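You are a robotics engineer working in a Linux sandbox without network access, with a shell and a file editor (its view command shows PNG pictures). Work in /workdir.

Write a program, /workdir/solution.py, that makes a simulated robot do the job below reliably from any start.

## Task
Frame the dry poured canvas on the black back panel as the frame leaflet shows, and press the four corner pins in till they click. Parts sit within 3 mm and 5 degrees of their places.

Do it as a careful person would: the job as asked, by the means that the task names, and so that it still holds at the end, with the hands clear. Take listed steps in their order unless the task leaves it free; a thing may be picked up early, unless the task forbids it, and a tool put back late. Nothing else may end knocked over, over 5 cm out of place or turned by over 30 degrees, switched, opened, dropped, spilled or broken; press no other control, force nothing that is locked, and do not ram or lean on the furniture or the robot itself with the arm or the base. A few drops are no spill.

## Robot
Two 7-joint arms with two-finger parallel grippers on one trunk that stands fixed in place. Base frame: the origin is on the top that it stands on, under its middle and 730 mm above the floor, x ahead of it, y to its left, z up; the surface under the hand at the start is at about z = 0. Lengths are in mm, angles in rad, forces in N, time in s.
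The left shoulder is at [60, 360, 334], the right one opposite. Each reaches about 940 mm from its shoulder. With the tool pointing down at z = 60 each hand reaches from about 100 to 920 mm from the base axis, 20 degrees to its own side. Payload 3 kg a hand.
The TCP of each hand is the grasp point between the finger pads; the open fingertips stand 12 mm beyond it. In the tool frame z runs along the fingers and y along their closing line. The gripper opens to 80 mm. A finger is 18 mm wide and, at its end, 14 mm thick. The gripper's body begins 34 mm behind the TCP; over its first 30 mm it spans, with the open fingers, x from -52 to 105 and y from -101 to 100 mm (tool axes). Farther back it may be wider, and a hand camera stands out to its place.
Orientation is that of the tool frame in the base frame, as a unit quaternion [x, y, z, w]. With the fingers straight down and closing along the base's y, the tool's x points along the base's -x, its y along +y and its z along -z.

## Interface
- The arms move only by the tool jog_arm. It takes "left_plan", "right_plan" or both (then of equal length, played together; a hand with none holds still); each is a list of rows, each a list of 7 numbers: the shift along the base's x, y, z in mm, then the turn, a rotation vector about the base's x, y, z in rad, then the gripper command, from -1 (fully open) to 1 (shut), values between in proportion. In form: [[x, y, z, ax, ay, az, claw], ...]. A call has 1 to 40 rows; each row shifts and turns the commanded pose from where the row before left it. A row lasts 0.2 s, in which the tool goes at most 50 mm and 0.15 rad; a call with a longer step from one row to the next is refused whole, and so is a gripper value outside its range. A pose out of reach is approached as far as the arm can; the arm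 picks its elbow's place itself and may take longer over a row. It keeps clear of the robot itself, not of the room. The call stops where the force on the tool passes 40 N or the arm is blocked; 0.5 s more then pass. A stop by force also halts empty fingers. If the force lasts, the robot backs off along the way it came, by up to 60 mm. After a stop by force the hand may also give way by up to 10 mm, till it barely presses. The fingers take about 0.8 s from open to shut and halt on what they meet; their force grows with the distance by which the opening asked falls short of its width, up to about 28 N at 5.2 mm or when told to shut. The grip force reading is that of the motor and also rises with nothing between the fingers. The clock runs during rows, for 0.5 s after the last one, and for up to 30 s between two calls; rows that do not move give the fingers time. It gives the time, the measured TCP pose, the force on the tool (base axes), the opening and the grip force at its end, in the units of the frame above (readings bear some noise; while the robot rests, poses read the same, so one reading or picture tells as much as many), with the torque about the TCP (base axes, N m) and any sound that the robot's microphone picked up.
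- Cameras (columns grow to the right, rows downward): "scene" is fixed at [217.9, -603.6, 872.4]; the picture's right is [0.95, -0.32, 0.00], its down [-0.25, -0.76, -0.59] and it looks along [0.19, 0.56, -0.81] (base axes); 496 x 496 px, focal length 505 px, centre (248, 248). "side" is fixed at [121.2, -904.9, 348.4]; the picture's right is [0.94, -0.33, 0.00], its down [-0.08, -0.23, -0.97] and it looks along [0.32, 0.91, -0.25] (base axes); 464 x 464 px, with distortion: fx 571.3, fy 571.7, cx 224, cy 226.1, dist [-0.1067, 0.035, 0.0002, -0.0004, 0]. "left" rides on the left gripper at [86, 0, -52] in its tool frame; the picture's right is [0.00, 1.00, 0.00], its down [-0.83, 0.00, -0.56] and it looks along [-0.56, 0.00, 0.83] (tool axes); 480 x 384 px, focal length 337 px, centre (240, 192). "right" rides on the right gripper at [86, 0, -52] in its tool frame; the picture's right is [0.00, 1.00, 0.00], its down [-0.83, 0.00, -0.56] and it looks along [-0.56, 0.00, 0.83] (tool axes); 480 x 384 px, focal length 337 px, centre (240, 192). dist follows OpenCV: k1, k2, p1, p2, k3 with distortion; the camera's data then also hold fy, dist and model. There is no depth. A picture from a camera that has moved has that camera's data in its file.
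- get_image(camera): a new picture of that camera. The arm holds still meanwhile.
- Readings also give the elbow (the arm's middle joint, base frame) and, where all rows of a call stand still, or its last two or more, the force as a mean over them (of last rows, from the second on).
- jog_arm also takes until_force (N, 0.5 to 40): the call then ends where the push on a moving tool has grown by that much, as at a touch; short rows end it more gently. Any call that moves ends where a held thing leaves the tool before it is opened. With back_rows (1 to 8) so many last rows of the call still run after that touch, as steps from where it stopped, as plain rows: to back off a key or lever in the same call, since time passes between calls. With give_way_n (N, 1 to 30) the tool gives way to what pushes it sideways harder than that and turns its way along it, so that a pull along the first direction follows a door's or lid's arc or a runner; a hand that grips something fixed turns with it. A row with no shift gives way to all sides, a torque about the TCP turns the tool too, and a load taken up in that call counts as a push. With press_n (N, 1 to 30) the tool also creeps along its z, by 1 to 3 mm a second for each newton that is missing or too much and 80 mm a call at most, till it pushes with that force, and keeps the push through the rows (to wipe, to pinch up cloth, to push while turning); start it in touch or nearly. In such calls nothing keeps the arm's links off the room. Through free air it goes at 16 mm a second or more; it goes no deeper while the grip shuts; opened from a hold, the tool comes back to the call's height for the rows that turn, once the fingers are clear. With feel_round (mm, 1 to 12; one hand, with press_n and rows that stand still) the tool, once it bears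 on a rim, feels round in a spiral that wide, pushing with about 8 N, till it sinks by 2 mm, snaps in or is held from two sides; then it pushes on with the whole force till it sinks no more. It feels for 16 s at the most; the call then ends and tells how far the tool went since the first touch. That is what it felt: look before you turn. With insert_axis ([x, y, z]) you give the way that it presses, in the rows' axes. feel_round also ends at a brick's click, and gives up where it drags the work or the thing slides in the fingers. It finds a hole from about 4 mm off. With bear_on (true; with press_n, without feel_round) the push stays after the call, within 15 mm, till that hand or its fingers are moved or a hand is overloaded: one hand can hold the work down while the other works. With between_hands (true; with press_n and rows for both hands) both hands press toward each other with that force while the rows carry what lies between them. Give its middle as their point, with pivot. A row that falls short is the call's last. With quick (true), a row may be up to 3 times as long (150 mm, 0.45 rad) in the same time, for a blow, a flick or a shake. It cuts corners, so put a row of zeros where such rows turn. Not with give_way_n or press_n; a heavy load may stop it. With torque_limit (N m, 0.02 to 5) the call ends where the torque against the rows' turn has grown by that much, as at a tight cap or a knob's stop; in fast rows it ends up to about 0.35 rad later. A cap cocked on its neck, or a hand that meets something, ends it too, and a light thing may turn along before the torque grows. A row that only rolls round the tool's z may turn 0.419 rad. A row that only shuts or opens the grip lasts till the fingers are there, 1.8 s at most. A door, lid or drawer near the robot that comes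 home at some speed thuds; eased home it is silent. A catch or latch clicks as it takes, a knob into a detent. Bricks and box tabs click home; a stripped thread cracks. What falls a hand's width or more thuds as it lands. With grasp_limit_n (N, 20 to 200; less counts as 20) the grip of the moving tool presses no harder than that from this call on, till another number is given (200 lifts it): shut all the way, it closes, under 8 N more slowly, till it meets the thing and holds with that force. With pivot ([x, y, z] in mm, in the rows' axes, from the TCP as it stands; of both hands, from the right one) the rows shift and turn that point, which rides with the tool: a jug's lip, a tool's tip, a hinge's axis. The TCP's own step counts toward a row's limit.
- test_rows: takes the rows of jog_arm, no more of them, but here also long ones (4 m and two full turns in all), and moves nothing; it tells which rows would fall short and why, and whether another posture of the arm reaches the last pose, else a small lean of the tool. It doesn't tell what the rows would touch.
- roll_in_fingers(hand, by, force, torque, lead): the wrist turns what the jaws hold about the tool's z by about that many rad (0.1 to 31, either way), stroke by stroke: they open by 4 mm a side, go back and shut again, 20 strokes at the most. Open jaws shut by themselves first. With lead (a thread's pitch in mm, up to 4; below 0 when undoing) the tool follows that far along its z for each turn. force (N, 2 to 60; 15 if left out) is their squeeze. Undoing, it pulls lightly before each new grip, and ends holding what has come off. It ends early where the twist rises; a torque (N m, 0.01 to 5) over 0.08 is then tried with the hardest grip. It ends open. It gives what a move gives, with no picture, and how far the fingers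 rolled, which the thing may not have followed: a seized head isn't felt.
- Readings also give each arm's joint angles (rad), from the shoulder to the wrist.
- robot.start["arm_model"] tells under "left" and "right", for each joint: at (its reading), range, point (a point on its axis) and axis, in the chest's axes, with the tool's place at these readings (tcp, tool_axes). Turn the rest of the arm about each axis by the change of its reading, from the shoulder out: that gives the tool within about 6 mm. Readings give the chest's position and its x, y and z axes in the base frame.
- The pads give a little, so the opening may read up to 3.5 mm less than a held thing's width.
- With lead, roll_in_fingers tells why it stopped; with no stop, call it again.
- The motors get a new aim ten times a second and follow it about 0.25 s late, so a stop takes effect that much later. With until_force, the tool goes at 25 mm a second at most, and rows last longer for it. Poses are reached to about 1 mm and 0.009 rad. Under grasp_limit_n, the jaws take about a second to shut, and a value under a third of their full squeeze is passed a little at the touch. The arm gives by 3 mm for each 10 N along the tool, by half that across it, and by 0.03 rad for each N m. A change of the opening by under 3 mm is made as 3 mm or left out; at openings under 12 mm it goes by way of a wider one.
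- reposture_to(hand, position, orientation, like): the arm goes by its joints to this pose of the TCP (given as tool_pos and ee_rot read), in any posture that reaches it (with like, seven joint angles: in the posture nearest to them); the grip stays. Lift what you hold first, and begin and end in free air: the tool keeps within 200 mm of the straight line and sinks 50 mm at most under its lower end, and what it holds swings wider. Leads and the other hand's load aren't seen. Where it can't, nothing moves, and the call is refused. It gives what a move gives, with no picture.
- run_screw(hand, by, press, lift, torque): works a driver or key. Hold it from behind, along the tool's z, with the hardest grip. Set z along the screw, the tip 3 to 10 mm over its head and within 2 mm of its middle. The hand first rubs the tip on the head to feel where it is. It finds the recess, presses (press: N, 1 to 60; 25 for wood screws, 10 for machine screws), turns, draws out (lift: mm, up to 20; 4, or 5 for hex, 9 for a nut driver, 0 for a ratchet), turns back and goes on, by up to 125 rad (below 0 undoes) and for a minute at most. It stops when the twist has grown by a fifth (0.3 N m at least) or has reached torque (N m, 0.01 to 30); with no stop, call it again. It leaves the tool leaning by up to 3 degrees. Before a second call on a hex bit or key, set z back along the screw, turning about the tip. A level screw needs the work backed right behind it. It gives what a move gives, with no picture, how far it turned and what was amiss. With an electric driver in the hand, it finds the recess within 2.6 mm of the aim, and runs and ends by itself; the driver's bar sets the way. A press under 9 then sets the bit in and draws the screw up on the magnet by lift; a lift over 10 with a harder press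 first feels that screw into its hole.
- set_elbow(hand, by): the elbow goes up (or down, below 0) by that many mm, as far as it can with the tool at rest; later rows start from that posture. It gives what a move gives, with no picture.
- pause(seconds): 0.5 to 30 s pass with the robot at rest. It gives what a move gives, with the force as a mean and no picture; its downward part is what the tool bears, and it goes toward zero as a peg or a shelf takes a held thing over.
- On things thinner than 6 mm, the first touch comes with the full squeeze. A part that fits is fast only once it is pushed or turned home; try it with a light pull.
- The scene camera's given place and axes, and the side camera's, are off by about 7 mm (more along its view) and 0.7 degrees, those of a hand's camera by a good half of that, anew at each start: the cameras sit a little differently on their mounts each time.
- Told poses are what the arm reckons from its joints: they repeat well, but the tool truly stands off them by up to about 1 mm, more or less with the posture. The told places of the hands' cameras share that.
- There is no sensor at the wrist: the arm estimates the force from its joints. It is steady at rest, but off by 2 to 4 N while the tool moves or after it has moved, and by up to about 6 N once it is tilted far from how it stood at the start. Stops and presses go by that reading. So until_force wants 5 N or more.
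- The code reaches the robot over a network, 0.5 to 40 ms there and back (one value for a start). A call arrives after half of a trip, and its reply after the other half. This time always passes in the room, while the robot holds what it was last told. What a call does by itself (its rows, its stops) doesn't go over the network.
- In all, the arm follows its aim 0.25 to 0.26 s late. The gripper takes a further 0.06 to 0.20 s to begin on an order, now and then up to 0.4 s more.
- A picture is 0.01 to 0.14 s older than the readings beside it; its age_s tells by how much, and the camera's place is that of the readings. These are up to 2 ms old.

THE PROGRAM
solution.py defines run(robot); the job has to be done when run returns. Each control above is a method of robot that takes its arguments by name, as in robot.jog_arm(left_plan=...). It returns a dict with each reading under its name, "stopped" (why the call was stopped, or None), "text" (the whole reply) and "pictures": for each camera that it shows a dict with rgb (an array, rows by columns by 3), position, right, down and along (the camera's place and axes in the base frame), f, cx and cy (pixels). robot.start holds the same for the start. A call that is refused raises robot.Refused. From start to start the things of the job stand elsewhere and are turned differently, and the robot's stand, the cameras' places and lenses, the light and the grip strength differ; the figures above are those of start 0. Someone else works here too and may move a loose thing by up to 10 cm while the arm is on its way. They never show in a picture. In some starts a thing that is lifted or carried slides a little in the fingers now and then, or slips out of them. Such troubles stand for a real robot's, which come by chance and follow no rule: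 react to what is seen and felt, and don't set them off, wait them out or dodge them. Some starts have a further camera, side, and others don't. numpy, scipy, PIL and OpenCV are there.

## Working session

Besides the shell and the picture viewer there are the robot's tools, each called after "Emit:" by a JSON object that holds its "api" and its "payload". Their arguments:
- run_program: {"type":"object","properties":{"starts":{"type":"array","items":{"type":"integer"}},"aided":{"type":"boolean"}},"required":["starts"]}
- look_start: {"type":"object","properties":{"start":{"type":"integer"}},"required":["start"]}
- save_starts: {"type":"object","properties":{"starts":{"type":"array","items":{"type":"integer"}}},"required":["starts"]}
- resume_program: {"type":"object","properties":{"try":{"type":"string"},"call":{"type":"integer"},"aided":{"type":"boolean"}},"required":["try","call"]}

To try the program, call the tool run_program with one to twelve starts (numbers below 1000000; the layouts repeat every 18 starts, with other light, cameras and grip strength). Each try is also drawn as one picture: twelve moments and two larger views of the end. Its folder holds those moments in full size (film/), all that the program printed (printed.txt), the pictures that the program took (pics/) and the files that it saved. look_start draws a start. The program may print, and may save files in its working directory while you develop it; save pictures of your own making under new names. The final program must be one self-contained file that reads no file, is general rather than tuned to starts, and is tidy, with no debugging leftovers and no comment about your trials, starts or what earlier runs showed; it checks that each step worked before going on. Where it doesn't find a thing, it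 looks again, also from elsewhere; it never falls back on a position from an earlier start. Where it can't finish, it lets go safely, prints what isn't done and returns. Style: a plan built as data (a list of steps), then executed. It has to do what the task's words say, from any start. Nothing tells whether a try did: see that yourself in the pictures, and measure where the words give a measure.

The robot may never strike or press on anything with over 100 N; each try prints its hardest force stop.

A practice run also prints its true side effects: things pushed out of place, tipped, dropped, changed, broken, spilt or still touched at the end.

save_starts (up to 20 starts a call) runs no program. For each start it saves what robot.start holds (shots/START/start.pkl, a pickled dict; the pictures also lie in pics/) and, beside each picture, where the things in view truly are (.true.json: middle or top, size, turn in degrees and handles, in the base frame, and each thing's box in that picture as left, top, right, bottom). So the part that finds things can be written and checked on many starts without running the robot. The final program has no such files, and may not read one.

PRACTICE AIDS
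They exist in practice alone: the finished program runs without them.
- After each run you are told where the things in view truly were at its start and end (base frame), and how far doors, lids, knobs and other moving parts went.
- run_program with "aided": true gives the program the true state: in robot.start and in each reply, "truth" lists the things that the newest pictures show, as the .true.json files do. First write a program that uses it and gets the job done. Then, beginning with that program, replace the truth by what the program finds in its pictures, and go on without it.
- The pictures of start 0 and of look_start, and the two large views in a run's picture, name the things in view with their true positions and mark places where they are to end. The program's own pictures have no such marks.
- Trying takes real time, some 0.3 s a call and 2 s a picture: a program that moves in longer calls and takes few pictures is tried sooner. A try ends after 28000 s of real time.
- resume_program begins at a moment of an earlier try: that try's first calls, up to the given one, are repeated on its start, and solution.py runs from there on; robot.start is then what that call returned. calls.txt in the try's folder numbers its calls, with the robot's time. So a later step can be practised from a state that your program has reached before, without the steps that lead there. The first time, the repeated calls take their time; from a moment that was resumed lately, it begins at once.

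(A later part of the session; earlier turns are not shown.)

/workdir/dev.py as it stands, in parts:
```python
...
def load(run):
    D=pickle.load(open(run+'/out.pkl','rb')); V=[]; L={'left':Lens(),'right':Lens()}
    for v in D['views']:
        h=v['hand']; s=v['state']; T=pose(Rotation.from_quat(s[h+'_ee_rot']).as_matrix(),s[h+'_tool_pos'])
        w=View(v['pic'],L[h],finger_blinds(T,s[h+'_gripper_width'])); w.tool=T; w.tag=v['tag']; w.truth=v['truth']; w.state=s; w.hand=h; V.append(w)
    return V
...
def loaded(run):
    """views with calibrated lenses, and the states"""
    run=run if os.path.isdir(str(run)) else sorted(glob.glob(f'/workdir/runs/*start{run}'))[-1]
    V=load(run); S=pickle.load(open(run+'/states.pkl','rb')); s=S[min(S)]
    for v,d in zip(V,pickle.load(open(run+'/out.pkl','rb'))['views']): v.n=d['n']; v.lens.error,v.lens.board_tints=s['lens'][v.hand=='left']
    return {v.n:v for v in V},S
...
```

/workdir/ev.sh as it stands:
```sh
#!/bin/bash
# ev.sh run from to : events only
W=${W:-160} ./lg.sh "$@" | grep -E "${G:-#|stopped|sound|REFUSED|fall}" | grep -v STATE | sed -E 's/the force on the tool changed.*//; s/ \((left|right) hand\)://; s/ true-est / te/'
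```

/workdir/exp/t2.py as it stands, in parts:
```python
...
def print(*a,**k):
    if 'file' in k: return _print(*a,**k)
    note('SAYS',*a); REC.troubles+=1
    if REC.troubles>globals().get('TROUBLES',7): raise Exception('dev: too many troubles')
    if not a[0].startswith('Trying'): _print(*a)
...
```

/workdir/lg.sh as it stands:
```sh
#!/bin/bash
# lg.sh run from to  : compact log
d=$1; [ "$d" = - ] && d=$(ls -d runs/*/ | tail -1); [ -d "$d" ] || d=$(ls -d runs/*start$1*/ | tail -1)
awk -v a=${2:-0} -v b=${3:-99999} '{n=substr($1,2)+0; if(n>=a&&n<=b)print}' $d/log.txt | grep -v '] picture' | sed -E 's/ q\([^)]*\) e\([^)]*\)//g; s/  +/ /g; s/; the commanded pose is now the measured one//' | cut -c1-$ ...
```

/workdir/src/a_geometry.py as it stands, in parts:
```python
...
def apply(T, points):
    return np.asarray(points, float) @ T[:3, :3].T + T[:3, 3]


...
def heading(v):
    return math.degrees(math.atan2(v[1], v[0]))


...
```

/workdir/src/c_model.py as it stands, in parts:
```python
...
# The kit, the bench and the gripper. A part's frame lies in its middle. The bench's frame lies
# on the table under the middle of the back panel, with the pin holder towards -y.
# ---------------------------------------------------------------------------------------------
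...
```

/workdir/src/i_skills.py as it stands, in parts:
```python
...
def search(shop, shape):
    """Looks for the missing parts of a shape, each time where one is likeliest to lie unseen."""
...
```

```bash
cd /workdir && for s in 188 180; do echo == $s; G='# (watch|LOWERED|NO LAND)' W=130 ./ev.sh 032_start$s 2>/dev/null | head -0; G='# (watch|LOWERED|NO LAND)' W=130 ./ev.sh $s | sed -E 's/# //; s/back panel/P/; s/ tilt [0-9]+ est tilt.*//' | awk '/watch (P|upper rail 0.[0-9]+ \[[^]]*\] te.* tilt)/{printf " | %s\n",substr($0,index($0,$3));next}{printf "%s%s",$0,(/watch/?"":"\n")}'; done
```

```text
== 188
[116] watch spacer 0.87 [-0.2 0. -0.7 -0.1 -0.4 0.4] te[ 1. -0.8 -0.1] | P 0.88 [ 0.3 -0.1 -0.1 0. -0.2 0.1] 
[123] LOWERED False drop 0.0 [ 0.2 -0.7 8.9 0. 0.2 0.1]
[136] watch spacer 0.90 [-0.8 -0.3 0.3 -0.8 -0.2 -0.4] te[0.5 0.2 0.2] | P 0.91 [-0.2 -0.5 -0.4 0.1 -0.2 0.1] 
[142] LOWERED True drop 0.0 [ 0.1 -0.2 0.4 -0.3 0.1 -0.2]
[245] watch spacer 0.84 [ 0.7 -0.6 0. -0.3 -0.3 -0.1] te[0.7 0.5 0.7] | P 0.88 [-0.4 0.5 0.2 0.1 -0.1 0.2] 
[251] LOWERED True drop 0.0 [ 0.4 0.4 -0.6 0.1 0.1 -0.1]
[391] watch lower rail 0.83 [ 0.6 -0.1 -0.5 -0. 0.2 0. ] te[ 0.2 -0.6 0.9] | P 0.84 [-0.8 0.3 -0.5 -0.1 -0.2 0.1] 
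[398] LOWERED True drop 3.8 [ 0.2 0.8 4.1 -0.1 -0. 0.2]
[450] watch lower rail 0.87 [ 0.5 -0.9 -0.2 -0.5 -0. 0.4] te[1. 0.1 0.8] | P 0.75 [-1. 0.8 0.4 0. -0.1 0.2] 
[456] LOWERED False drop 2.2 [ 1.2 1.8 8.3 0.2 0.1 -0.5]
[468] watch lower rail 0.87 [-0.5 -0.3 -0.5 -0.5 0.6 0.1] te[1.3 0.2 0.6] | P 0.82 [-0.9 0.9 0.4 0.1 -0. 0.2] 
[474] LOWERED False drop 1.7 [-1.2 1.4 8.9 -0.3 -0.1 0.3]
[487] watch lower rail 0.85 [ 0.6 0.9 0.7 0.4 0. -0.2] te[ 0.8 1.1 -0.3] | P 0.70 [ 0.8 0.9 1.7 -0.2 0.2 0.1] 
[493] LOWERED False drop 1.0 [0.2 1.2 6.2 0.1 0.3 0.1]
[505] watch lower rail 0.87 [ 0.1 0.3 0.1 0. -0. 0.3] te[ 0.4 0.9 -0.3] | P 0.82 [-0.4 1. 0. 0.1 -0. 0.2] 
[512] LOWERED False drop 2.3 [-0.6 2.6 9.4 -0. -0.1 -0.2]
[524] watch lower rail 0.88 [-0.8 -1.4 -0.8 -0.1 0.1 -0.1] te[ 1.9 -0.1 0.3] | P 0.82 [-1. 1.2 0.1 0.1 -0.1 0.2] 
[530] LOWERED False drop 2.1 [-0.2 1.1 7.6 0. 0. 0. ]
[579] watch lower rail 0.85 [ 0.3 0.2 0.7 -0.8 -0. 0.4] te[1.3 0.1 0.1] | P 0.66 [-0.4 0.8 0.5 0. 0. 0.2] 
[585] LOWERED True drop 2.6 [-0.9 0.2 2.6 0. -0. 0.1]
[638] watch upper rail 0.81 [ 1.7 1.5 -1.9 -0.7 -5.2 -0.7] te[ 0.8 -1.6 1.8] | P 0.61 [ 0.5 0.5 0. -0. -0. 0. ] 
[646] LOWERED False drop 3.0 [-0.5 0.1 6.1 -0.1 0.2 -0.2]
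[660] watch upper rail 0.87 [ 0.2 -2.3 1.1 -0.9 0.8 1.3] te[ 1.1 0.4 -0.5] | P 0.85 [ 0.2 0.4 0.2 0. -0.1 -0. ] 
[668] LOWERED False drop 5.0 [ 0.6 -2.4 8.8 0.2 -0.2 0.1]
[680] watch upper rail 0.79 [ 0.5 -2. 1.1 -0. -1.4 -2.6] te[ 0.2 2.4 -1.5] | P 0.86 [ 0.5 0.6 0.6 0. -0. 0.2] 
[689] LOWERED False drop 5.3 [ 0.1 -2.1 9.8 -0.4 -0.2 -0.1]
[701] watch upper rail 0.77 [ 0.1 0.6 -0.5 -0.3 -0.1 0.5] te[ 0.3 1.9 -0.8] | P 0.83 [-0.5 0.8 0.4 -0. -0.1 0.4] 
[710] LOWERED False drop 5.2 [-0. -2.2 9.5 0.2 0.1 -0. ]
[722] watch upper rail 0.82 [ 0.3 -1.7 0.8 -0.2 -1.9 -1.2] te[ 1.1 3. -2.8] | P 0.82 [-0.3 0.6 0.5 -0. -0.1 0.4] 
[731] LOWERED False drop 6.3 [-0.2 -1.8 10.3 -0.3 0. 0. ]
[780] watch upper rail 0.79 [-0.2 0.4 -1.1 0.5 0.2 0.2] te[ 0.5 -1.4 1. ] | P 0.70 [-2.3 -0.8 0.4 -0. -0. 0.3] 
[789] LOWERED False drop 1.8 [-0.3 1.6 6.7 -0.3 0.1 -0.2]
[802] watch upper rail 0.80 [-0.1 0.1 0. -0.4 -0.1 0. ] te[ 0.9 -0.8 0.7] | P 0.68 [-2.3 -0.8 -0.6 0. -0. 0.1] 
[811] LOWERED True drop 2.8 [0.4 1.2 3.4 0.4 0.1 0.3]
[864] watch upper rail 0.83 [ 0.7 -0.7 -0.4 0.9 0.5 -0.3] te[ 0.9 -0.7 0.7] | P 0.44 [-0.8 -0.9 -1. 0. 0.1 -0.2] 
[873] LOWERED False drop 4.8 [-0. 2.1 10.2 0.1 0.2 -0. ]
[887] watch upper rail 0.88 [-0.2 0.3 -0.4 -1. 0.1 -0.2] te[1. 0.1 0.6] | P 0.58 [-0.8 -1.3 -1.2 0. -0. 0.1] 
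[896] LOWERED False drop 4.5 [ 0.3 1.7 10.6 -0.1 -0.1 0.5]
[910] watch upper rail 0.88 [ 0.1 -0.1 0.9 0. -0.7 0.1] te[ 1.1 -0.7 0.6] | P 0.62 [-0.9 -1.4 -1.1 0. -0. 0.2] 
[917] LOWERED False drop 4.1 [-1.5 5.2 26.2 -0. 4.1 -1. ]
[931] watch upper rail 0.91 [-1.5 0.1 -3.4 0.7 2.3 0.5] te[ 1.1 -0.3 0.9] | P 0.79 [-0.9 0.3 -0.9 0. -0.1 0.2] 
[940] LOWERED True drop 3.7 [-0.8 0.8 3.7 -0. -0.1 -0.2]
[1037] watch pin 0.54 [-8.4 -1.5 0. -2.2 22.3 0.3] te[-6. -5.9 -0.4] | upper rail 0.79 [0.7 0.3 0.5 0. 0. 0.1] te[ 1.2 -0.4 -0.5] tilt 0
[1037] NO LANDING
[1140] watch pin 0.74 [-0.5 0.9 0. 1.6 -0.7 0. ] te[ 0.5 -0.3 0.8] | upper rail 0.87 [-0.3 -0.5 -0.2 0. 0. -0. ] te[ 0.3 -1.2 0.2] tilt 0
[1148] LOWERED True drop 5.1 [ 0.3 -0.1 14.5 -0.1 -0.2 -0.2]
[1246] watch pin 0.28 [-3.3 1.3 -0.4 2.2 7. -0.2] te[-1.7 -2.4 1.2] | upper rail 0.88 [-0.5 1.2 -0.6 -0. 0. -0.1] te[0. 0.4 0.6] tilt 0
[1253] LOWERED False drop 14.3 [-0.4 0.1 39.6 -0.1 -0.4 -0.3]
[1267] watch pin 0.37 [-3.3 0.2 -0.4 1. 6.4 -0.1] te[-0.3 -2.2 1. ] | upper rail 0.88 [-0.3 1.1 -0.9 -0. -0. -0.2] te[0.3 0.4 0.9] tilt 0
[1267] NO LANDING
[1321] watch pin 0.55 [-8.9 -0.8 0.8 -0.9 23.7 0.3] te[-0.5 -9. -0.7] | upper rail 0.84 [-0.2 1. -1.2 -0. -0. -0.1] te[0.4 0.2 1.2] tilt 0
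[1321] NO LANDING
[1377] watch pin 0.70 [-0.3 0.2 0.3 0.8 -1. -0. ] te[-0. -0.2 -0. ] | upper rail 0.78 [ 0.1 1.6 -0.1 -0. -0. -0.2] te[0.7 0.9 0.1] tilt 0
[1385] LOWERED True drop 3.4 [-0.6 0.3 6.4 -0.2 -0.1 -0.3]
[1463] LOWERED True drop 3.1 [-0.7 0.1 13.3 0.3 0.3 -0.6]
[1566] watch pin 0.79 [-1.3 2.7 -0. -2.3 -0.7 0. ] te[2.2 1.8 1.5] | upper rail 0.81 [-0.7 -1.3 0.6 0. 0. -0.1] te[ 0.4 0.6 -0.6] tilt 0
[1573] LOWERED True drop 13.0 [-0.5 0.3 16.2 0.3 -0.4 0. ]
== 180
[118] watch spacer 0.84 [-2.2 0.5 -1.2 -0. 0.2 0.2] te[0.9 1.7 0.1] | P 0.70 [-0.5 -0.5 -0.2 0.1 -0.2 -0.2] 
[124] LOWERED False drop 0.0 [-0.5 -0.2 7.9 -0.1 -0.2 -0.2]
[137] watch spacer 0.83 [ 0. -0.4 0.5 -0. -0.1 -0.2] te[0.4 1.8 0.4] | P 0.72 [-0.2 -0.4 0.1 0. -0.3 -0.3] 
[143] LOWERED True drop 0.0 [ 0.2 0.1 -0.6 -0. 0.5 0.4]
[193] watch spacer 0.89 [-0.8 0.4 0.2 -0.3 -0.8 0.1] te[ 1.3 0.6 -0.4] | P 0.76 [-0.7 0.8 -0. -0.1 -0.1 0.3] 
[200] LOWERED True drop 0.0 [ 0.2 0.1 0.4 0.2 -0.4 0. ]
[379] watch lower rail 0.91 [ 0.3 -0.7 1.8 -0.3 -0.3 0. ] te[0.1 0.1 0.1] | P 0.87 [-1.2 0.1 0.1 -0.2 0. 0.2] 
[386] LOWERED True drop 4.2 [-0. 0.6 5.3 -0. -0.1 -0.1]
[440] watch lower rail 0.90 [-0.2 0.2 -1.1 -0.3 -0.3 0.1] te[0.5 0.2 1.4] | P 0.86 [-0.9 1.1 -0.3 -0. -0. 0.3] 
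[446] LOWERED False drop 3.2 [ 0.3 -1.1 6.8 -0.1 0.1 0.2]
[460] watch lower rail 0.88 [ 0. 0.6 0.2 -0. 0.1 -0. ] te[ 1.7 -0. 1.3] | P 0.87 [-0.7 1.1 -0.2 0.1 -0. 0.3] 
[466] LOWERED False drop 3.1 [-0.1 -1.7 9.3 -0.2 -0.3 0. ]
[480] watch lower rail 0.90 [ 0.1 -0.3 -0.5 -0. 0.1 -0. ] te[1.4 0.4 0.9] | P 0.88 [-0.4 1.3 -0.2 0. -0.1 0.3] 
[486] LOWERED True drop 2.0 [ 0.1 -1.1 2.6 0.3 0.3 -0.2]
[543] watch upper rail 0.76 [ 0. 0.7 -1.2 -2.4 -0.4 0.5] te[ 0.5 -1. 1.8] | P 0.85 [-0.1 0.3 1. -0. -0. 0.2] 
[552] LOWERED True drop 1.4 [-0.2 0.2 2. 0.2 0.2 0.5]
[642] watch upper rail 0.88 [ 0.3 0.4 -0. -0.7 0. -0.2] te[0.7 0.1 1.2] | P 0.60 [-0.9 1.2 -0.2 0.1 0. 0.3] 
[648] LOWERED False drop 1.6 [-1.3 5. 22.7 0.1 4.1 -0.8]
[661] watch upper rail 0.85 [-1.9 0.4 -2.8 0.8 4.8 0.3] te[1.1 0.3 0.8] | P 0.49 [-1. 1. 0.1 0.1 0. 0.3] 
[661] NO LANDING
[713] watch upper rail 0.80 [ 1.3 0.6 0.6 1. 0.1 -0.4] te[ 1.1 -0.1 0.8] | P 0.61 [ 2.3 0.3 -2.3 0.1 0.1 0.3] 
[721] LOWERED False drop 5.8 [-1.2 2.5 9. -0.3 0.2 0.2]
[734] watch upper rail 0.79 [ 0.4 1.9 1.1 -1.3 0.7 -0.9] te[ 1. -1.8 -0.6] | P 0.85 [ 0.2 1. -0.2 0.2 0. 0.8] 
[743] LOWERED False drop 4.9 [ 0.1 1.5 9.4 -0.1 0.1 -0.4]
[757] watch upper rail 0.84 [-0.1 -2.2 -1.2 0.3 -0.6 1.3] te[0.7 0.4 0.1] | P 0.54 [ 1.5 0.9 -1.2 -0.1 0. -0.2] 
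[765] LOWERED True drop 4.3 [ 0.3 1.3 5.8 0.3 -0.3 0.6]
[848] watch pin 0.47 [-1. 0.2 -0. 2.4 -2.4 -0. ] te[ 0.7 -0.9 1.6] | upper rail 0.76 [-0.6 1.3 -0.2 0. 0. -0.1] te[0.9 0.1 0.2] tilt 0
[856] LOWERED True drop 3.4 [-0.8 0.1 15.2 -0.3 -0.4 -0.2]
[911] watch pin 0.65 [-1.1 -0.4 -0.6 -0.4 3.2 0.1] te[0.5 1.4 0.2] | upper rail 0.90 [-0. -0.5 -0.7 0. 0. 0. ] te[-0.1 0.5 0.7] tilt 0
[918] LOWERED False drop 3.6 [ 0.6 0. 40.2 0.3 -0. 0.5]
[931] watch pin 0.52 [-4.4 -0.8 -0.9 -0.9 8.9 0.4] te[-0.9 5.2 1.9] | upper rail 0.83 [-0.4 -0.1 -0.7 0. 0. -0. ] te[0.2 0.1 0.7] tilt 0
[938] LOWERED False drop 18.9 [ 0.5 -0.1 38.2 0.1 0.3 -0.2]
[951] watch pin 0.69 [-2.6 0.3 -0.4 -0.8 5.4 0.3] te[-0.8 8.5 3.1] | upper rail 0.72 [-0.7 -0.4 -0.8 0. 0. 0. ] te[0.5 0.4 0.8] tilt 0
[951] NO LANDING
[1012] watch pin 0.57 [-0.2 0.4 -0. 1.5 0.4 0. ] te[ 0.3 -0.7 0.8] | upper rail 0.85 [-0.4 -0.5 -0. -0. 0. -0.1] te[0.7 1.9 0. ] tilt 0
[1020] LOWERED True drop 4.1 [-0. 0.8 12.6 0.1 -0.2 -0.1]
[1106] watch pin 0.71 [ 0.7 0.6 0. 2.4 -1.8 0. ] te[ 0.7 -0.3 0.2] | upper rail 0.84 [-0. -0.6 -0.5 0. 0. -0. ] te[-0.1 0.5 0.5] tilt 0
[1114] LOWERED True drop 3.5 [ 0.4 -0.4 6.8 -0.1 -0.7 -0.1]
[1206] watch pin 0.68 [-5.4 -1.9 -0.1 -4.8 15. 0.7] te[-3. 6.5 0. ] | upper rail 0.76 [ 0.1 0.2 -0.6 0. -0. 0. ] te[-0.2 -0.2 0.6] tilt 0
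[1206] NO LANDING
[1267] LOWERED True drop 8.7 [-0.6 0. 12.9 0. -0.4 -0. ]
```

```bash
cd /workdir; cat > /tmp/a1.py <<'E'
exec(open('/workdir/dev.py').read())
D=pickle.load(open('runs/032_start188/out.pkl','rb'))
for v in D['views']:
    if v['n'] in (450,):
        for t in v['truth']: print(t)
E
python3 /tmp/a1.py; W=260 ./lg.sh 188 450 458
```

```text
{'name': 'canvas spacer', 'centre': [313.0, 49.0, 34.0], 'size': [148.0, 20.0, 25.0], 'yaw': -90.0, 'tilt': 0, 'foot_top_z': [21.0, 46.0]}
{'name': 'canvas spacer', 'centre': [391.0, 49.0, 34.0], 'size': [148.0, 20.0, 25.0], 'yaw': -90.0, 'tilt': 0, 'foot_top_z': [21.0, 46.0]}
{'name': 'dry poured canvas', 'centre': [352.0, 48.0, 46.0], 'size': [150.0, 150.0, 17.0], 'yaw': -90.0, 'tilt': 0, 'foot_top_z': [37.0, 54.0]}
{'name': 'lower frame rail', 'centre': [260.0, 47.0, 53.0], 'size': [200.0, 20.0, 34.0], 'yaw': -90.0, 'tilt': 11, 'foot_top_z': [34.0, 72.0]}
{'name': 'upper frame rail', 'centre': [353.0, 271.0, 29.0], 'size': [200.0, 20.0, 34.0], 'yaw': 0.0, 'tilt': 0, 'foot_top_z': [12.0, 46.0]}
{'name': 'lower frame rail', 'centre': [442.0, 49.0, 38.0], 'size': [200.0, 20.0, 34.0], 'yaw': 90.0, 'tilt': 0, 'foot_top_z': [21.0, 55.0]}
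{'name': 'upper frame rail', 'centre': [332.0, 387.0, 29.0], 'size': [200.0, 20.0, 34.0], 'yaw': -4.0, 'tilt': 0, 'foot_top_z': [12.0, 46.0]}
{'name': 'corner pin', 'centre': [203.0, 177.0, 13.0], 'size': [15.0, 15.0, 49.0], 'yaw': -37.0, 'tilt': 106, 'foot_top_z': [-2.0, 29.0]}
{'name': 'corner pin', 'centre': [234.0, 29.0, 17.0], 'size': [15.0, 15.0, 49.0], 'yaw': -21.0, 'tilt': 83, 'foot_top_z': [6.0, 29.0]}
{'name': 'corner pin', 'centre': [157.0, -124.0, 5.0], 'size': [15.0, 15.0, 49.0], 'yaw': -136.0, 'tilt': 83, 'foot_top_z': [-6.0, 17.0]}
{'name': 'corner pin', 'centre': [195.0, -28.0, 12.0], 'size': [15.0, 15.0, 49.0], 'yaw': -171.0, 'tilt': 101, 'foot_top_z': [-2.0, 25.0]}
{'name': 'back panel', 'centre': [352.0, 49.0, 21.0], 'size': [200.0, 200.0, 18.0], 'yaw': -90.0, 'tilt': 0, 'foot_top_z': [12.0, 30.0]}
{'name': 'framing board', 'centre': [353.0, 48.0, 28.0], 'size': [760.0, 290.0, 55.0], 'yaw': -90.0, 'tilt': 0, 'foot_top_z': [0.0, 55.0]}
{'name': 'frame leaflet', 'centre': [637.0, 8.0, 133.0], 'size': [420.0, 193.0, 265.0], 'yaw': -90.0, 'tilt': 0, 'foot_top_z': [0.0, 265.0]}
[450] # watch lower rail 0.87 [ 0.5 -0.9 -0.2 -0.5 -0. 0.4] true-est [1. 0.1 0.8] tilt 11 est tilt 10.9
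[450] # watch back panel 0.75 [-1. 0.8 0.4 0. -0.1 0.2] 
[451] jog seat/best_landing/within_reach/make_way/park t=575 R1 p(490.7 47.1 302.0) F(0.9 -0.6 0.5) w80.0 
[452] rep seat/best_landing/within_reach/make_way/park/swing t=579 R0 p(480.0 -400.1 600.0) F(0.5 0.5 0.5) w80.0 
[453] jog seat/best_landing/within_reach/make_way/park t=580 R1 p(479.9 -399.7 599.9) F(0.9 0.6 -0.1) w80.0 
[454] test seat/best_landing/within_reach/reaches every row is in reach
[455] jog seat t=581 L1 p(255.2 48.0 77.5) F(0.4 -0.6 -2.1) w19.8 
[456] jog seat/lower_bar/touch {'until_force': 9} t=583 L9 p(255.0 47.0 70.7) F(-0.7 -1.3 -0.3) w19.8 stopped in row 8 (left hand): the force on the tool changed by as much as was asked; the commanded pose now lies on the row's line, as far along as the tool g
[456] # LOWERED False drop 2.2 [ 1.2 1.8 8.3 0.2 0.1 -0.5]
[457] jog seat t=584 L4 p(254.9 48.2 80.7) F(-0.5 -1.3 -3.5) w19.8 
[458] jog seat t=585 L1 p(256.3 48.4 77.2) F(-1.0 -1.5 -2.9) w19.8 
```

```bash
cd /workdir && cat > /tmp/a2.py <<'E'
exec(open('/workdir/dev.py').read())
import re
for s in (188,180,196,187,193):
    run=f'runs/032_start{s}'
    D=pickle.load(open(run+'/out.pkl','rb')); S=pickle.load(open(run+'/states.pkl','rb')); bench=S[min(S)]['bench']
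    V={v['n']:v for v in D['views']}
    print(s,'bench',bench[:3,3],'%.2f'%heading(bench[:3,0]))
    L=open(run+'/log.txt').read().split('\n')
    for i,l in enumerate(L):
        m=re.match(r'\[(\d+)\] # watch (spacer|lower rail|upper rail) .*true-est \[(.*?)\] tilt (\d+) est',l)
        if not m or 'back panel' not in L[i+1]: continue
        n=int(m[1]); te=np.array(m[3].split(),float); d=np.array(re.search(r'panel \S+ \[(.*?)\]',L[i+1])[1].split(),float)
        tp=[t for t in V[n]['truth'] if t['name']=='back panel'][0]
        ep=apply(bench,d[:3])
        res=next((x for x in L[i:i+16] if 'LOWERED' in x or 'NO LAND' in x),'')
        j=[k for k in range(i,i+16) if 'LOWERED' in L[k]]
        ps=[re.search(r'p\((.*?)\) F\((.*?)\)',x) for x in L[i:j[0]] if 'jog seat' in x and 'park' not in x] if j else []
        mv=(np.array(ps[-1][1].split(),float)-np.array(ps[0][1].split(),float))[:2] if ps else ''
        print(n,m[2][:5],'lean',m[4],'truepanel',tp['centre'][:2],'rel',te-np.r_[np.array(tp['centre'][:2])-ep[:2],-ep[2]],'moved',mv,'F',ps[-1][2] if ps else '',res[res.find('#')+10:][:36])
E
python3 /tmp/a2.py
```

```text
188 bench [352.6  48.2  -0. ] 0.33
116 space lean 0 truepanel [353.0, 48.0] rel [ 0.9 -0.7 -0.2] moved [ 0.2 -0.5] F -0.1 0.1 -0.5 False drop 0.0 [ 0.2 -0.7  8.9  0.  
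136 space lean 0 truepanel [353.0, 48.0] rel [-0.1 -0.1 -0.2] moved [ 0.7 -0.4] F 1.3 -1.5 -0.4 True drop 0.0 [ 0.1 -0.2  0.4 -0.3  
245 space lean 1 truepanel [353.0, 48.0] rel [-0.1  1.2  0.9] moved [ 0.3 -0.6] F -0.1 -0.3 3.0 True drop 0.0 [ 0.4  0.4 -0.6  0.1  
391 lower lean 12 truepanel [352.0, 49.0] rel [-0.  -1.1  0.4] moved [0.8 0.4] F 0.3 -0.3 -2.1 True drop 3.8 [ 0.2  0.8  4.1 -0.1 -
450 lower lean 11 truepanel [352.0, 49.0] rel [0.6 0.1 1.2] moved [-0.2 -1. ] F -0.7 -1.3 -0.3 False drop 2.2 [ 1.2  1.8  8.3  0.2 
468 lower lean 11 truepanel [352.0, 49.0] rel [1.  0.3 1. ] moved [-0.1  0.7] F -1.5 -0.4 -2.6 False drop 1.7 [-1.2  1.4  8.9 -0.3 
487 lower lean 12 truepanel [352.0, 49.0] rel [2.2 1.2 1.4] moved [-0.1 -0.1] F -2.5 -1.2 -1.8 False drop 1.0 [0.2 1.2 6.2 0.1 0.3 
505 lower lean 11 truepanel [353.0, 49.0] rel [-0.4  1.1 -0.3] moved [0.  0.3] F -0.4 0.6 -1.5 False drop 2.3 [-0.6  2.6  9.4 -0.  
524 lower lean 11 truepanel [353.0, 49.0] rel [0.5 0.3 0.4] moved [-0.3  0.7] F -1.3 -0.4 -1.6 False drop 2.1 [-0.2  1.1  7.6  0.  
579 lower lean 11 truepanel [353.0, 49.0] rel [0.5 0.1 0.6] moved [-0.5  0. ] F -1.0 -0.4 1.5 True drop 2.6 [-0.9  0.2  2.6  0.  -
638 upper lean 12 truepanel [353.0, 49.0] rel [ 0.9 -1.9  1.8] moved [0.1 0.5] F -1.3 -1.2 -1.6 False drop 3.0 [-0.5  0.1  6.1 -0.1 
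660 upper lean 10 truepanel [353.0, 49.0] rel [ 0.9  0.  -0.3] moved [ 0.1 -0.3] F -1.0 1.0 0.4 False drop 5.0 [ 0.6 -2.4  8.8  0.2 
680 upper lean 9 truepanel [353.0, 49.0] rel [ 0.3  2.2 -0.9] moved [-0.2 -0.2] F -0.9 -0.9 -1.5 False drop 5.3 [ 0.1 -2.1  9.8 -0.4 
701 upper lean 9 truepanel [352.0, 49.0] rel [ 0.4  1.9 -0.4] moved [ 0.1 -0.5] F -0.7 0.7 -1.4 False drop 5.2 [-0.  -2.2  9.5  0.2 
722 upper lean 9 truepanel [352.0, 49.0] rel [ 1.4  2.8 -2.3] moved [-0.1  0.1] F 0.5 -1.5 -0.3 False drop 6.3 [-0.2 -1.8 10.3 -0.3 
780 upper lean 11 truepanel [352.0, 49.0] rel [-1.2 -3.   1.4] moved [-0.6 -0.2] F 0.4 0.6 1.8 False drop 1.8 [-0.3  1.6  6.7 -0.3 
802 upper lean 10 truepanel [352.0, 48.0] rel [-0.8 -1.4  0.1] moved [0.4 0.5] F -1.1 2.0 0.1 True drop 2.8 [0.4 1.2 3.4 0.4 0.1 0
864 upper lean 12 truepanel [352.0, 48.0] rel [ 0.7 -1.4 -0.3] moved [ 0.  -0.6] F -0.9 0.1 -0.6 False drop 4.8 [-0.   2.1 10.2  0.1 
887 upper lean 11 truepanel [352.0, 48.0] rel [ 0.8 -1.  -0.6] moved [-0.5  0.4] F 0.1 -1.2 -1.9 False drop 4.5 [ 0.3  1.7 10.6 -0.1 
910 upper lean 12 truepanel [352.0, 48.0] rel [ 0.8 -1.9 -0.5] moved [-0.1  0. ] F -1.2 0.7 -0.6 False drop 4.1 [-1.5  5.2 26.2 -0.  
931 upper lean 14 truepanel [352.0, 48.0] rel [ 0.8  0.2 -0. ] moved [-0.8  0.1] F -1.8 -3.2 -0.1 True drop 3.7 [-0.8  0.8  3.7 -0.  -
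180 bench [352.6 -52.2  -0. ] 0.14
118 space lean 1 truepanel [353.0, -52.0] rel [-0.   1.  -0.1] moved [-0.5 -0.4] F -0.8 -0.8 1.2 False drop 0.0 [-0.5 -0.2  7.9 -0.1 
137 space lean 1 truepanel [353.0, -52.0] rel [-0.2  1.2  0.5] moved [ 0.1 -0.1] F 0.1 1.2 4.5 True drop 0.0 [ 0.2  0.1 -0.6 -0.   
193 space lean 0 truepanel [353.0, -51.0] rel [ 0.2  0.2 -0.4] moved [ 0.2 -0.2] F -1.1 0.1 1.2 True drop 0.0 [ 0.2  0.1  0.4  0.2 -
379 lower lean 11 truepanel [352.0, -52.0] rel [-0.5 -0.   0.2] moved [0.  0.4] F 3.1 -2.3 -1.5 True drop 4.2 [-0.   0.6  5.3 -0.  -
440 lower lean 11 truepanel [352.0, -52.0] rel [0.2 1.1 1.1] moved [-0.2 -0.4] F 1.1 -1.9 -3.2 False drop 3.2 [ 0.3 -1.1  6.8 -0.1 
460 lower lean 11 truepanel [353.0, -52.0] rel [0.6 0.9 1.1] moved [ 0.  -0.1] F 2.1 -0.9 -2.7 False drop 3.1 [-0.1 -1.7  9.3 -0.2 
480 lower lean 11 truepanel [353.0, -52.0] rel [0.6 1.5 0.7] moved [0. 0.] F 2.8 1.2 -1.4 True drop 2.0 [ 0.1 -1.1  2.6  0.3  
543 upper lean 11 truepanel [353.0, -52.0] rel [-0.  -0.9  2.8] moved [ 0.  -0.6] F -0.7 -2.5 1.4 True drop 1.4 [-0.2  0.2  2.   0.2  
642 upper lean 10 truepanel [352.0, -52.0] rel [0.4 1.1 1. ] moved [ 0.3 -0.1] F 1.0 -0.3 -1.0 False drop 1.6 [-1.3  5.  22.7  0.1 
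661 upper lean 12 truepanel [352.0, -52.0] rel [0.7 1.1 0.9] moved  F  NG
713 upper lean 11 truepanel [352.0, -52.0] rel [ 4.   0.  -1.5] moved [-0.5 -0.1] F 0.2 -0.2 0.0 False drop 5.8 [-1.2  2.5  9.  -0.3 
734 upper lean 10 truepanel [354.0, -52.0] rel [-0.2 -1.  -0.8] moved [-0.7 -0.6] F -0.5 0.2 -1.4 False drop 4.9 [ 0.1  1.5  9.4 -0.1 
757 upper lean 12 truepanel [354.0, -52.0] rel [ 0.8  1.1 -1.1] moved [-0.1 -0.8] F -0.1 -2.9 2.8 True drop 4.3 [ 0.3  1.3  5.8  0.3 -
196 bench [353.8  48.5   0. ] 0.18
116 space lean 1 truepanel [353.0, 48.0] rel [-0.3  0.3 -0.1] moved  F  
187 bench [302.8  47.9  -0. ] 0.26
158 space lean 1 truepanel [303.0, 48.0] rel [0.4 1.1 0.9] moved  F  
193 bench [352.4  -2.1  -0. ] -0.02
116 space lean 1 truepanel [353.0, -2.0] rel [-0.4  0.9  0.6] moved [ 0.1 -0.5] F -2.1 0.5 1.9 False drop 0.0 [-1.   0.4  7.2 -0.3 
136 space lean 1 truepanel [353.0, -2.0] rel [-1.1  0.8 -0.4] moved [-0.5 -0.3] F -3.1 0.4 5.7 True drop 0.0 [ 0.1 -0.1  0.4  0.1  
193 space lean 2 truepanel [352.0, -2.0] rel [ 0.1  0.7 -0.3] moved [ 0.5 -0.1] F 2.6 -0.8 -0.6 True drop 2.9 [ 0.   0.2  0.6  0.2  
```

```bash
cd /workdir && ls runs | tr '\n' ' '; grep -h '# watch pin' runs/0[23]*/log.txt | sed -E 's/ +/ /g; s/# watch //; s/true-est //' | cut -c1-110 | tail -42
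```

```text
002_start11 003_start11 005_start0 005_start1 006_start12 007_start180 007_start181 007_start182 007_start183 007_start184 007_start185 007_start188 007_start189 007_start190 007_start192 007_start194 007_start197 008_start11 009_start11 010_start14 011_start14 012_start14 013_start14 014_start14 015_start198 016_start198 017_start186 017_start187 017_start191 017_start193 017_start195 017_start196 018_start182 019_start182 020_start205 021_start213 022_start213 023_start213 024_start214 025_start214 026_start214 027_start214 028_start214 029_start187 029_start189 030_start187 031_start196 032_start180 032_start187 032_start188 032_start193 032_start196 032_start197 [848] pin 0.47 [-1. 0.2 -0. 2.4 -2.4 -0. ] [ 0.7 -0.9 1.6] tilt 1 est tilt 3.2
[911] pin 0.65 [-1.1 -0.4 -0.6 -0.4 3.2 0.1] [0.5 1.4 0.2] tilt 2 est tilt 3.4
[931] pin 0.52 [-4.4 -0.8 -0.9 -0.9 8.9 0.4] [-0.9 5.2 1.9] tilt 2 est tilt 9.1
[951] pin 0.69 [-2.6 0.3 -0.4 -0.8 5.4 0.3] [-0.8 8.5 3.1] tilt 11 est tilt 5.2
[1012] pin 0.57 [-0.2 0.4 -0. 1.5 0.4 0. ] [ 0.3 -0.7 0.8] tilt 0 est tilt 1.8
[1106] pin 0.71 [ 0.7 0.6 0. 2.4 -1.8 0. ] [ 0.7 -0.3 0.2] tilt 2 est tilt 3.2
[1206] pin 0.68 [-5.4 -1.9 -0.1 -4.8 15. 0.7] [-3. 6.5 0. ] tilt 1 est tilt 15.6
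[1037] pin 0.54 [-8.4 -1.5 0. -2.2 22.3 0.3] [-6. -5.9 -0.4] tilt 0 est tilt 22.5
[1140] pin 0.74 [-0.5 0.9 0. 1.6 -0.7 0. ] [ 0.5 -0.3 0.8] tilt 1 est tilt 1.6
[1246] pin 0.28 [-3.3 1.3 -0.4 2.2 7. -0.2] [-1.7 -2.4 1.2] tilt 1 est tilt 7.0
[1267] pin 0.37 [-3.3 0.2 -0.4 1. 6.4 -0.1] [-0.3 -2.2 1. ] tilt 0 est tilt 6.7
[1321] pin 0.55 [-8.9 -0.8 0.8 -0.9 23.7 0.3] [-0.5 -9. -0.7] tilt 1 est tilt 23.6
[1377] pin 0.70 [-0.3 0.2 0.3 0.8 -1. -0. ] [-0. -0.2 -0. ] tilt 1 est tilt 1.3
[1566] pin 0.79 [-1.3 2.7 -0. -2.3 -0.7 0. ] [2.2 1.8 1.5] tilt 1 est tilt 2.5
```

```bash
cd /workdir && for s in 188 180; do grep -h '# look_at_load' runs/032_start$s/log.txt | sed -E 's/ +/ /g; s/# look_at_load //; s/true-est //' | cut -c1-100; done | awk '{printf "%s%s",$0,(NR%2?"  ||  ":"\n")}'
```

```text
[99] spacer 0.63 [ 0.1 0.6 -0.2 -0.8 0.1 0.4] [ 0.4 -0.9 -1. ] tilt 0  ||  [104] spacer 0.41 [-0.1 -0.1 0.2 0.6 0.3 -0.2] [ 0.7 -0.6 -0.9] tilt 0
[175] spacer 0.66 [-0.4 0.1 0.2 -0. -0.4 -1.2] [ 0.8 -0.9 -0.4] tilt 90  ||  [180] spacer 0.70 [-0.4 -1.5 0. 0.6 -0.1 1.8] [-1. -0.4 -1. ] tilt 46
[192] spacer 0.39 [-0.1 0.2 -0.5 -1.2 0.3 0.1] [-0.3 -0.5 -0.1] tilt 46  ||  [198] spacer 0.38 [-0. -0.1 1.2 0.2 -1.1 0.3] [-0.2 0.3 -1. ] tilt 1
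[228] spacer 0.53 [-0.5 -0.3 -0.4 0.4 0.1 0.2] [ 0.4 -1.1 0.5] tilt 0  ||  [233] spacer 0.63 [ 0.2 -0. 0.2 -0.2 0.2 0.2] [ 0.1 -0.7 0.4] tilt 1
[374] lower rail 0.62 [ 0.2 0.6 0.1 -0.3 -0.4 0. ] [ 0.5 -0.2 0.3] tilt 0  ||  [379] lower rail 0.47 [ 0.1 -0.2 -0.2 0.2 -0. 0.1] [1. 0.1 0.3] tilt 12
[433] lower rail 0.74 [-0.5 -0.1 0.7 -1.5 0.7 0.1] [ 0.4 -0.1 -0.5] tilt 1  ||  [438] lower rail 0.87 [ 0.1 -0.5 -0.2 1.1 -0.2 0.1] [ 0.6 -0.7 0.1] tilt 12
[537] lower rail 0.81 [-0. 1.8 0.3 -0.3 -0. -0.2] [-0.1 0.2 0.2] tilt 1  ||  [562] lower rail 0.86 [-0.2 0.8 0.4 0.6 0.3 0.2] [ 0.1 -0.4 -0.2] tilt 0
[567] lower rail 0.92 [ 0.4 -1.3 -0.9 0.1 -0.6 0. ] [ 0.2 -0.2 0.6] tilt 11  ||  [620] upper rail 0.57 [ 0.1 0.6 -0.4 -0.5 0. 0.4] [ 2.5 -0.1 0.9] tilt 0
[625] upper rail 0.62 [-0.1 -0.1 0.1 -0.1 0.1 -0. ] [ 2.2 -0.6 1.1] tilt 12  ||  [738] upper rail 0.23 [ 0.3 2.2 1. -1.9 -1.6 0.5] [ 1.3 1.5 -2.4] tilt 3
[763] upper rail 0.67 [-0.3 0.5 0.5 -0.1 0.7 0.3] [ 0.3 -0.6 -0.6] tilt 0  ||  [768] upper rail 0.53 [ 0.1 0. -0.2 0.3 -0.5 0. ] [ 0.7 0.1 -0.3] tilt 11
[846] upper rail 0.73 [ 0.4 -0.4 1. -0.4 -0.7 0.3] [ 0.5 -0.7 -0.3] tilt 0  ||  [851] upper rail 0.81 [-0.3 0.3 -1. -0.8 0.6 0.3] [0.8 0.2 0.1] tilt 11
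[985] pin 0.45 [ 0.3 0.3 0.3 -1.6 -0.2 -0. ] [ 0.1 -0.5 1. ] tilt 83  ||  [992] pin 0.67 [-0.1 0.4 -0.1 1.2 0.1 0. ] [ 0.5 -0.4 0.5] tilt 84
[1019] pin 0.77 [ 0. 0.4 -0. -0.1 -0. -0. ] [ 0.2 -0.1 0.5] tilt 83  ||  [1025] pin 0.61 [ 0. -1.1 -0.4 0.1 0.2 0. ] [ 0.4 -0.7 -0.4] tilt 1
[1049] pin 0.23 [-0. 0.8 0.2 -5.2 0.2 0. ] [ 0.9 3.8 -6.9] tilt 61  ||  [1074] pin 0.71 [ 0. 0.2 -0. -0.8 0. 0. ] [ 0.7 0. -0.1] tilt 83
[1080] pin 0.65 [ 0. -1.3 -0.1 0.2 0. -0. ] [ 0.7 -0.5 0.7] tilt 0  ||  [1098] pin 0.76 [ 0. 1.4 0.1 -0.2 -0. -0. ] [ 0.4 0.1 -0. ] tilt 83
[1123] pin 0.65 [ 0. 0. -0. -0.7 0. 0. ] [-0.1 -0.3 0.4] tilt 84  ||  [1128] pin 0.66 [-0. -1. 0.3 0.4 -0.2 -0. ] [ 1.3 -0.6 0.1] tilt 1
[1182] pin 0.79 [ 0.5 -0.3 0.4 0.1 -0.2 0. ] [ 0.6 -0.7 0.4] tilt 101  ||  [1196] pin 0.61 [ 0.7 -0.6 -0.5 -0.4 -0. 0. ] [ 0. -0.2 0.7] tilt 84
[1226] pin 0.61 [ 0.2 -0.3 -1. 0.9 0.6 0. ] [ 0.8 -0.5 0.5] tilt 83  ||  [1233] pin 0.66 [-0.1 -0. 0.3 -0.4 -0.2 -0. ] [0.6 0.8 0.5] tilt 1
[1278] pin 0.61 [ 0.4 0.6 -1. -1.3 0.7 -0. ] [ 2.5 0.1 -2.3] tilt 77  ||  [1303] pin 0.74 [ 0. 0.1 -0.3 -0.7 0.2 -0. ] [0.7 0.3 0.6] tilt 84
[1309] pin 0.63 [-0. -1. 0.5 0.2 -0.3 0. ] [ 1.1 -0.2 -0.2] tilt 1  ||  [1335] pin 0.46 [ 0.4 1.7 -0.7 1.5 0.4 -0. ] [ 3.4 2.8 -7.7] tilt 60
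[1360] pin 0.74 [ 0. 0.5 -0.4 -0.9 0.2 0. ] [ 0.5 -0.3 -0.3] tilt 84  ||  [1365] pin 0.74 [ 0. -1.1 -0.2 0.2 0.1 -0. ] [0.2 0.1 0.2] tilt 1
[1415] pin 0.71 [-0.1 0.2 0.1 0.1 0. 0. ] [ 0.5 -0. 0.7] tilt 84  ||  [1424] pin 0.77 [ 0.1 -0.1 -0.1 -0.1 -0.1 -0. ] [0.8 0.5 0.4] tilt 84
[1452] pin 0.67 [ 0. -0.3 -0.3 -1.2 0.2 -0. ] [ 0.3 -0.4 0.3] tilt 83  ||  [1458] pin 0.63 [ 0. 0.2 -0.7 0.2 0.4 0. ] [-0. -0.4 -0.2] tilt 1
[1498] pin 0.72 [-0.5 -0.4 -0.2 -1. 1.1 -0. ] [ 0.7 -0.7 -0.3] tilt 105  ||  [1518] pin 0.80 [ 0.2 0.3 -0.2 -0. 0.2 0. ] [ 0.2 -0.4 -0.4] tilt 83
[1549] pin 0.52 [ 0. -0.5 0. 0.8 0. 0. ] [ 0.6 -0.6 0.2] tilt 83  ||  [1555] pin 0.45 [ 0.2 0.7 -0.7 -0.3 0.4 -0. ] [ 0.5 -0.4 1.4] tilt 0
[100] spacer 0.54 [ 0.2 0.7 -0.4 -1. 0.1 0.9] [-0.1 0.1 0.8] tilt 0  ||  [106] spacer 0.42 [ 0.8 0.1 -1.2 0.6 0.3 -0.5] [ 0.8 -0.6 -0.6] tilt 1
[176] spacer 0.57 [-0.1 0.7 -0.1 -0.3 -0.5 0.3] [1.2 0.1 0.2] tilt 0  ||  [181] spacer 0.49 [-0.1 -0.2 0.3 0.7 0.4 0.1] [ 0.5 -0.3 0.3] tilt 1
[288] pin 0.72 [ 0.1 0.4 -1.9 0.4 1. -0. ] [ 1.3 -0.2 -0.1] tilt 84  ||  [295] pin 0.80 [ 0.8 0.2 1.8 -0.7 -0.5 0. ] [0.8 0.2 0.3] tilt 83
[320] pin 0.66 [ 0.4 -0.5 -0.2 -0.5 -0.3 -0. ] [0.1 0.1 0.2] tilt 84  ||  [332] pin 0.83 [-0. 0.3 0.9 -0.2 -0.8 0. ] [ 0.6 -0.2 0.7] tilt 82
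[362] lower rail 0.87 [ 0.1 0.3 0.1 0.2 0.4 -0. ] [1. 0.9 0.1] tilt 0  ||  [367] lower rail 0.73 [-1. 0.5 -1.4 0.1 0.4 0.1] [1.4 0.6 1.4] tilt 11
[421] lower rail 0.47 [ 0.3 0.2 -0.2 -0.2 -0.4 -0.1] [1.4 0.8 0.3] tilt 1  ||  [427] lower rail 0.36 [-0.5 0.2 0.4 -0.3 0.7 -0.1] [ 1.3 -0.2 -0.2] tilt 11
[526] upper rail 0.84 [-0.5 0.7 1.1 0.2 1.1 0. ] [ 1.4 -0.9 -0.7] tilt 0  ||  [531] upper rail 0.88 [ 0.4 -0.3 -0.9 0.1 -0.6 0.1] [ 0.4 -0.7 -0.4] tilt 11
[594] upper rail 0.71 [ 0.1 3.1 -1.3 5.7 0.4 -1. ] [ 0.9 1.1 -0. ] tilt 14  ||  [600] upper rail 0.68 [ 0.7 -0.8 -1.9 -0.4 -1.4 0. ] [ 0.2 -0.7 -0.7] tilt 2
[625] upper rail 0.48 [ 0.2 -0.5 -0.1 0.6 -0.3 0.1] [ 1. -0.3 0.3] tilt 0  ||  [630] upper rail 0.39 [-1.3 0.1 -3. -0. 4.8 0. ] [1.4 0.3 0.8] tilt 11
[670] upper rail 0.34 [ 0.2 0.1 -0. -0.1 -0.2 0. ] [0.4 0.1 0.1] tilt 0  ||  [695] upper rail 0.22 [-0.3 0.1 0. -0.1 0.5 0.2] [2.1 1.8 0.1] tilt 0
[700] upper rail 0.35 [ 0.1 -0.2 -0.4 0.2 0.1 0.1] [2.4 0.5 1. ] tilt 11  ||  [830] pin 0.80 [ 0. 0. -0.2 -1.1 0.1 -0. ] [0.3 0.1 1.2] tilt 85
[836] pin 0.59 [ 0.1 -1.2 -1.1 0.1 0.6 0. ] [ 0.9 -0.2 0.8] tilt 2  ||  [890] pin 0.64 [ 0. -0.1 0.2 -1. -0.1 0. ] [ 0.9 0.3 -0.5] tilt 83
[898] pin 0.80 [ 0. 0.2 -0.7 -0. 0.4 -0. ] [1.1 0.6 0.1] tilt 2  ||  [963] pin 0.41 [-0.1 0.3 0.2 1.4 -0.1 -0. ] [ 4.7 1.1 -7.4] tilt 67
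[993] pin 0.77 [ 0. 0.2 -0.3 0.1 0.2 0. ] [ 1.2 0.5 -0.5] tilt 83  ||  [999] pin 0.60 [ 0. -0.9 0. 0.4 -0. -0. ] [0.5 0.1 0.4] tilt 0
[1050] pin 0.80 [-0.3 -0.4 0.3 1. -0.2 -0. ] [ 1.2 -0.2 0.5] tilt 103  ||  [1055] pin 0.81 [ 0.2 0.6 -0.2 -0.2 0.2 -0. ] [ 0.1 -0.2 0.4] tilt 84
[1086] pin 0.70 [ 0.1 -0.3 -1.3 -2.5 0.6 -0. ] [0.4 0.5 0. ] tilt 83  ||  [1093] pin 0.77 [ 0. -0.2 -0.3 -0.2 0.2 0. ] [0.8 0.2 0.1] tilt 1
[1145] pin 0.62 [-0.5 1. 0.3 0.9 0.3 -0. ] [ 0.3 0.8 -0.8] tilt 84  ||  [1161] pin 0.76 [-0.5 0.7 -0.4 0.2 0.4 0. ] [ 0.2 0. -1.4] tilt 85
[1186] pin 0.71 [ 0. 0.4 -0.2 -0.7 0.1 -0. ] [ 0.9 0.1 -1. ] tilt 83  ||  [1193] pin 0.71 [0. 0.1 0. 0.5 0. 0. ] [ 0.3 1.1 -0.7] tilt 1
[1218] pin 0.53 [ 0.4 0.6 -1. 2.6 0.6 0. ] [ 3.7 1.2 -7.5] tilt 63  ||  [1248] pin 0.66 [ 0.1 -0.7 -0.3 -2. 0.1 0. ] [0.5 0.2 0.2] tilt 83
[1254] pin 0.81 [ 0. 0.5 -0.3 0.8 0.1 0. ] [-0. 0.6 0.9] tilt 3  ||  
```

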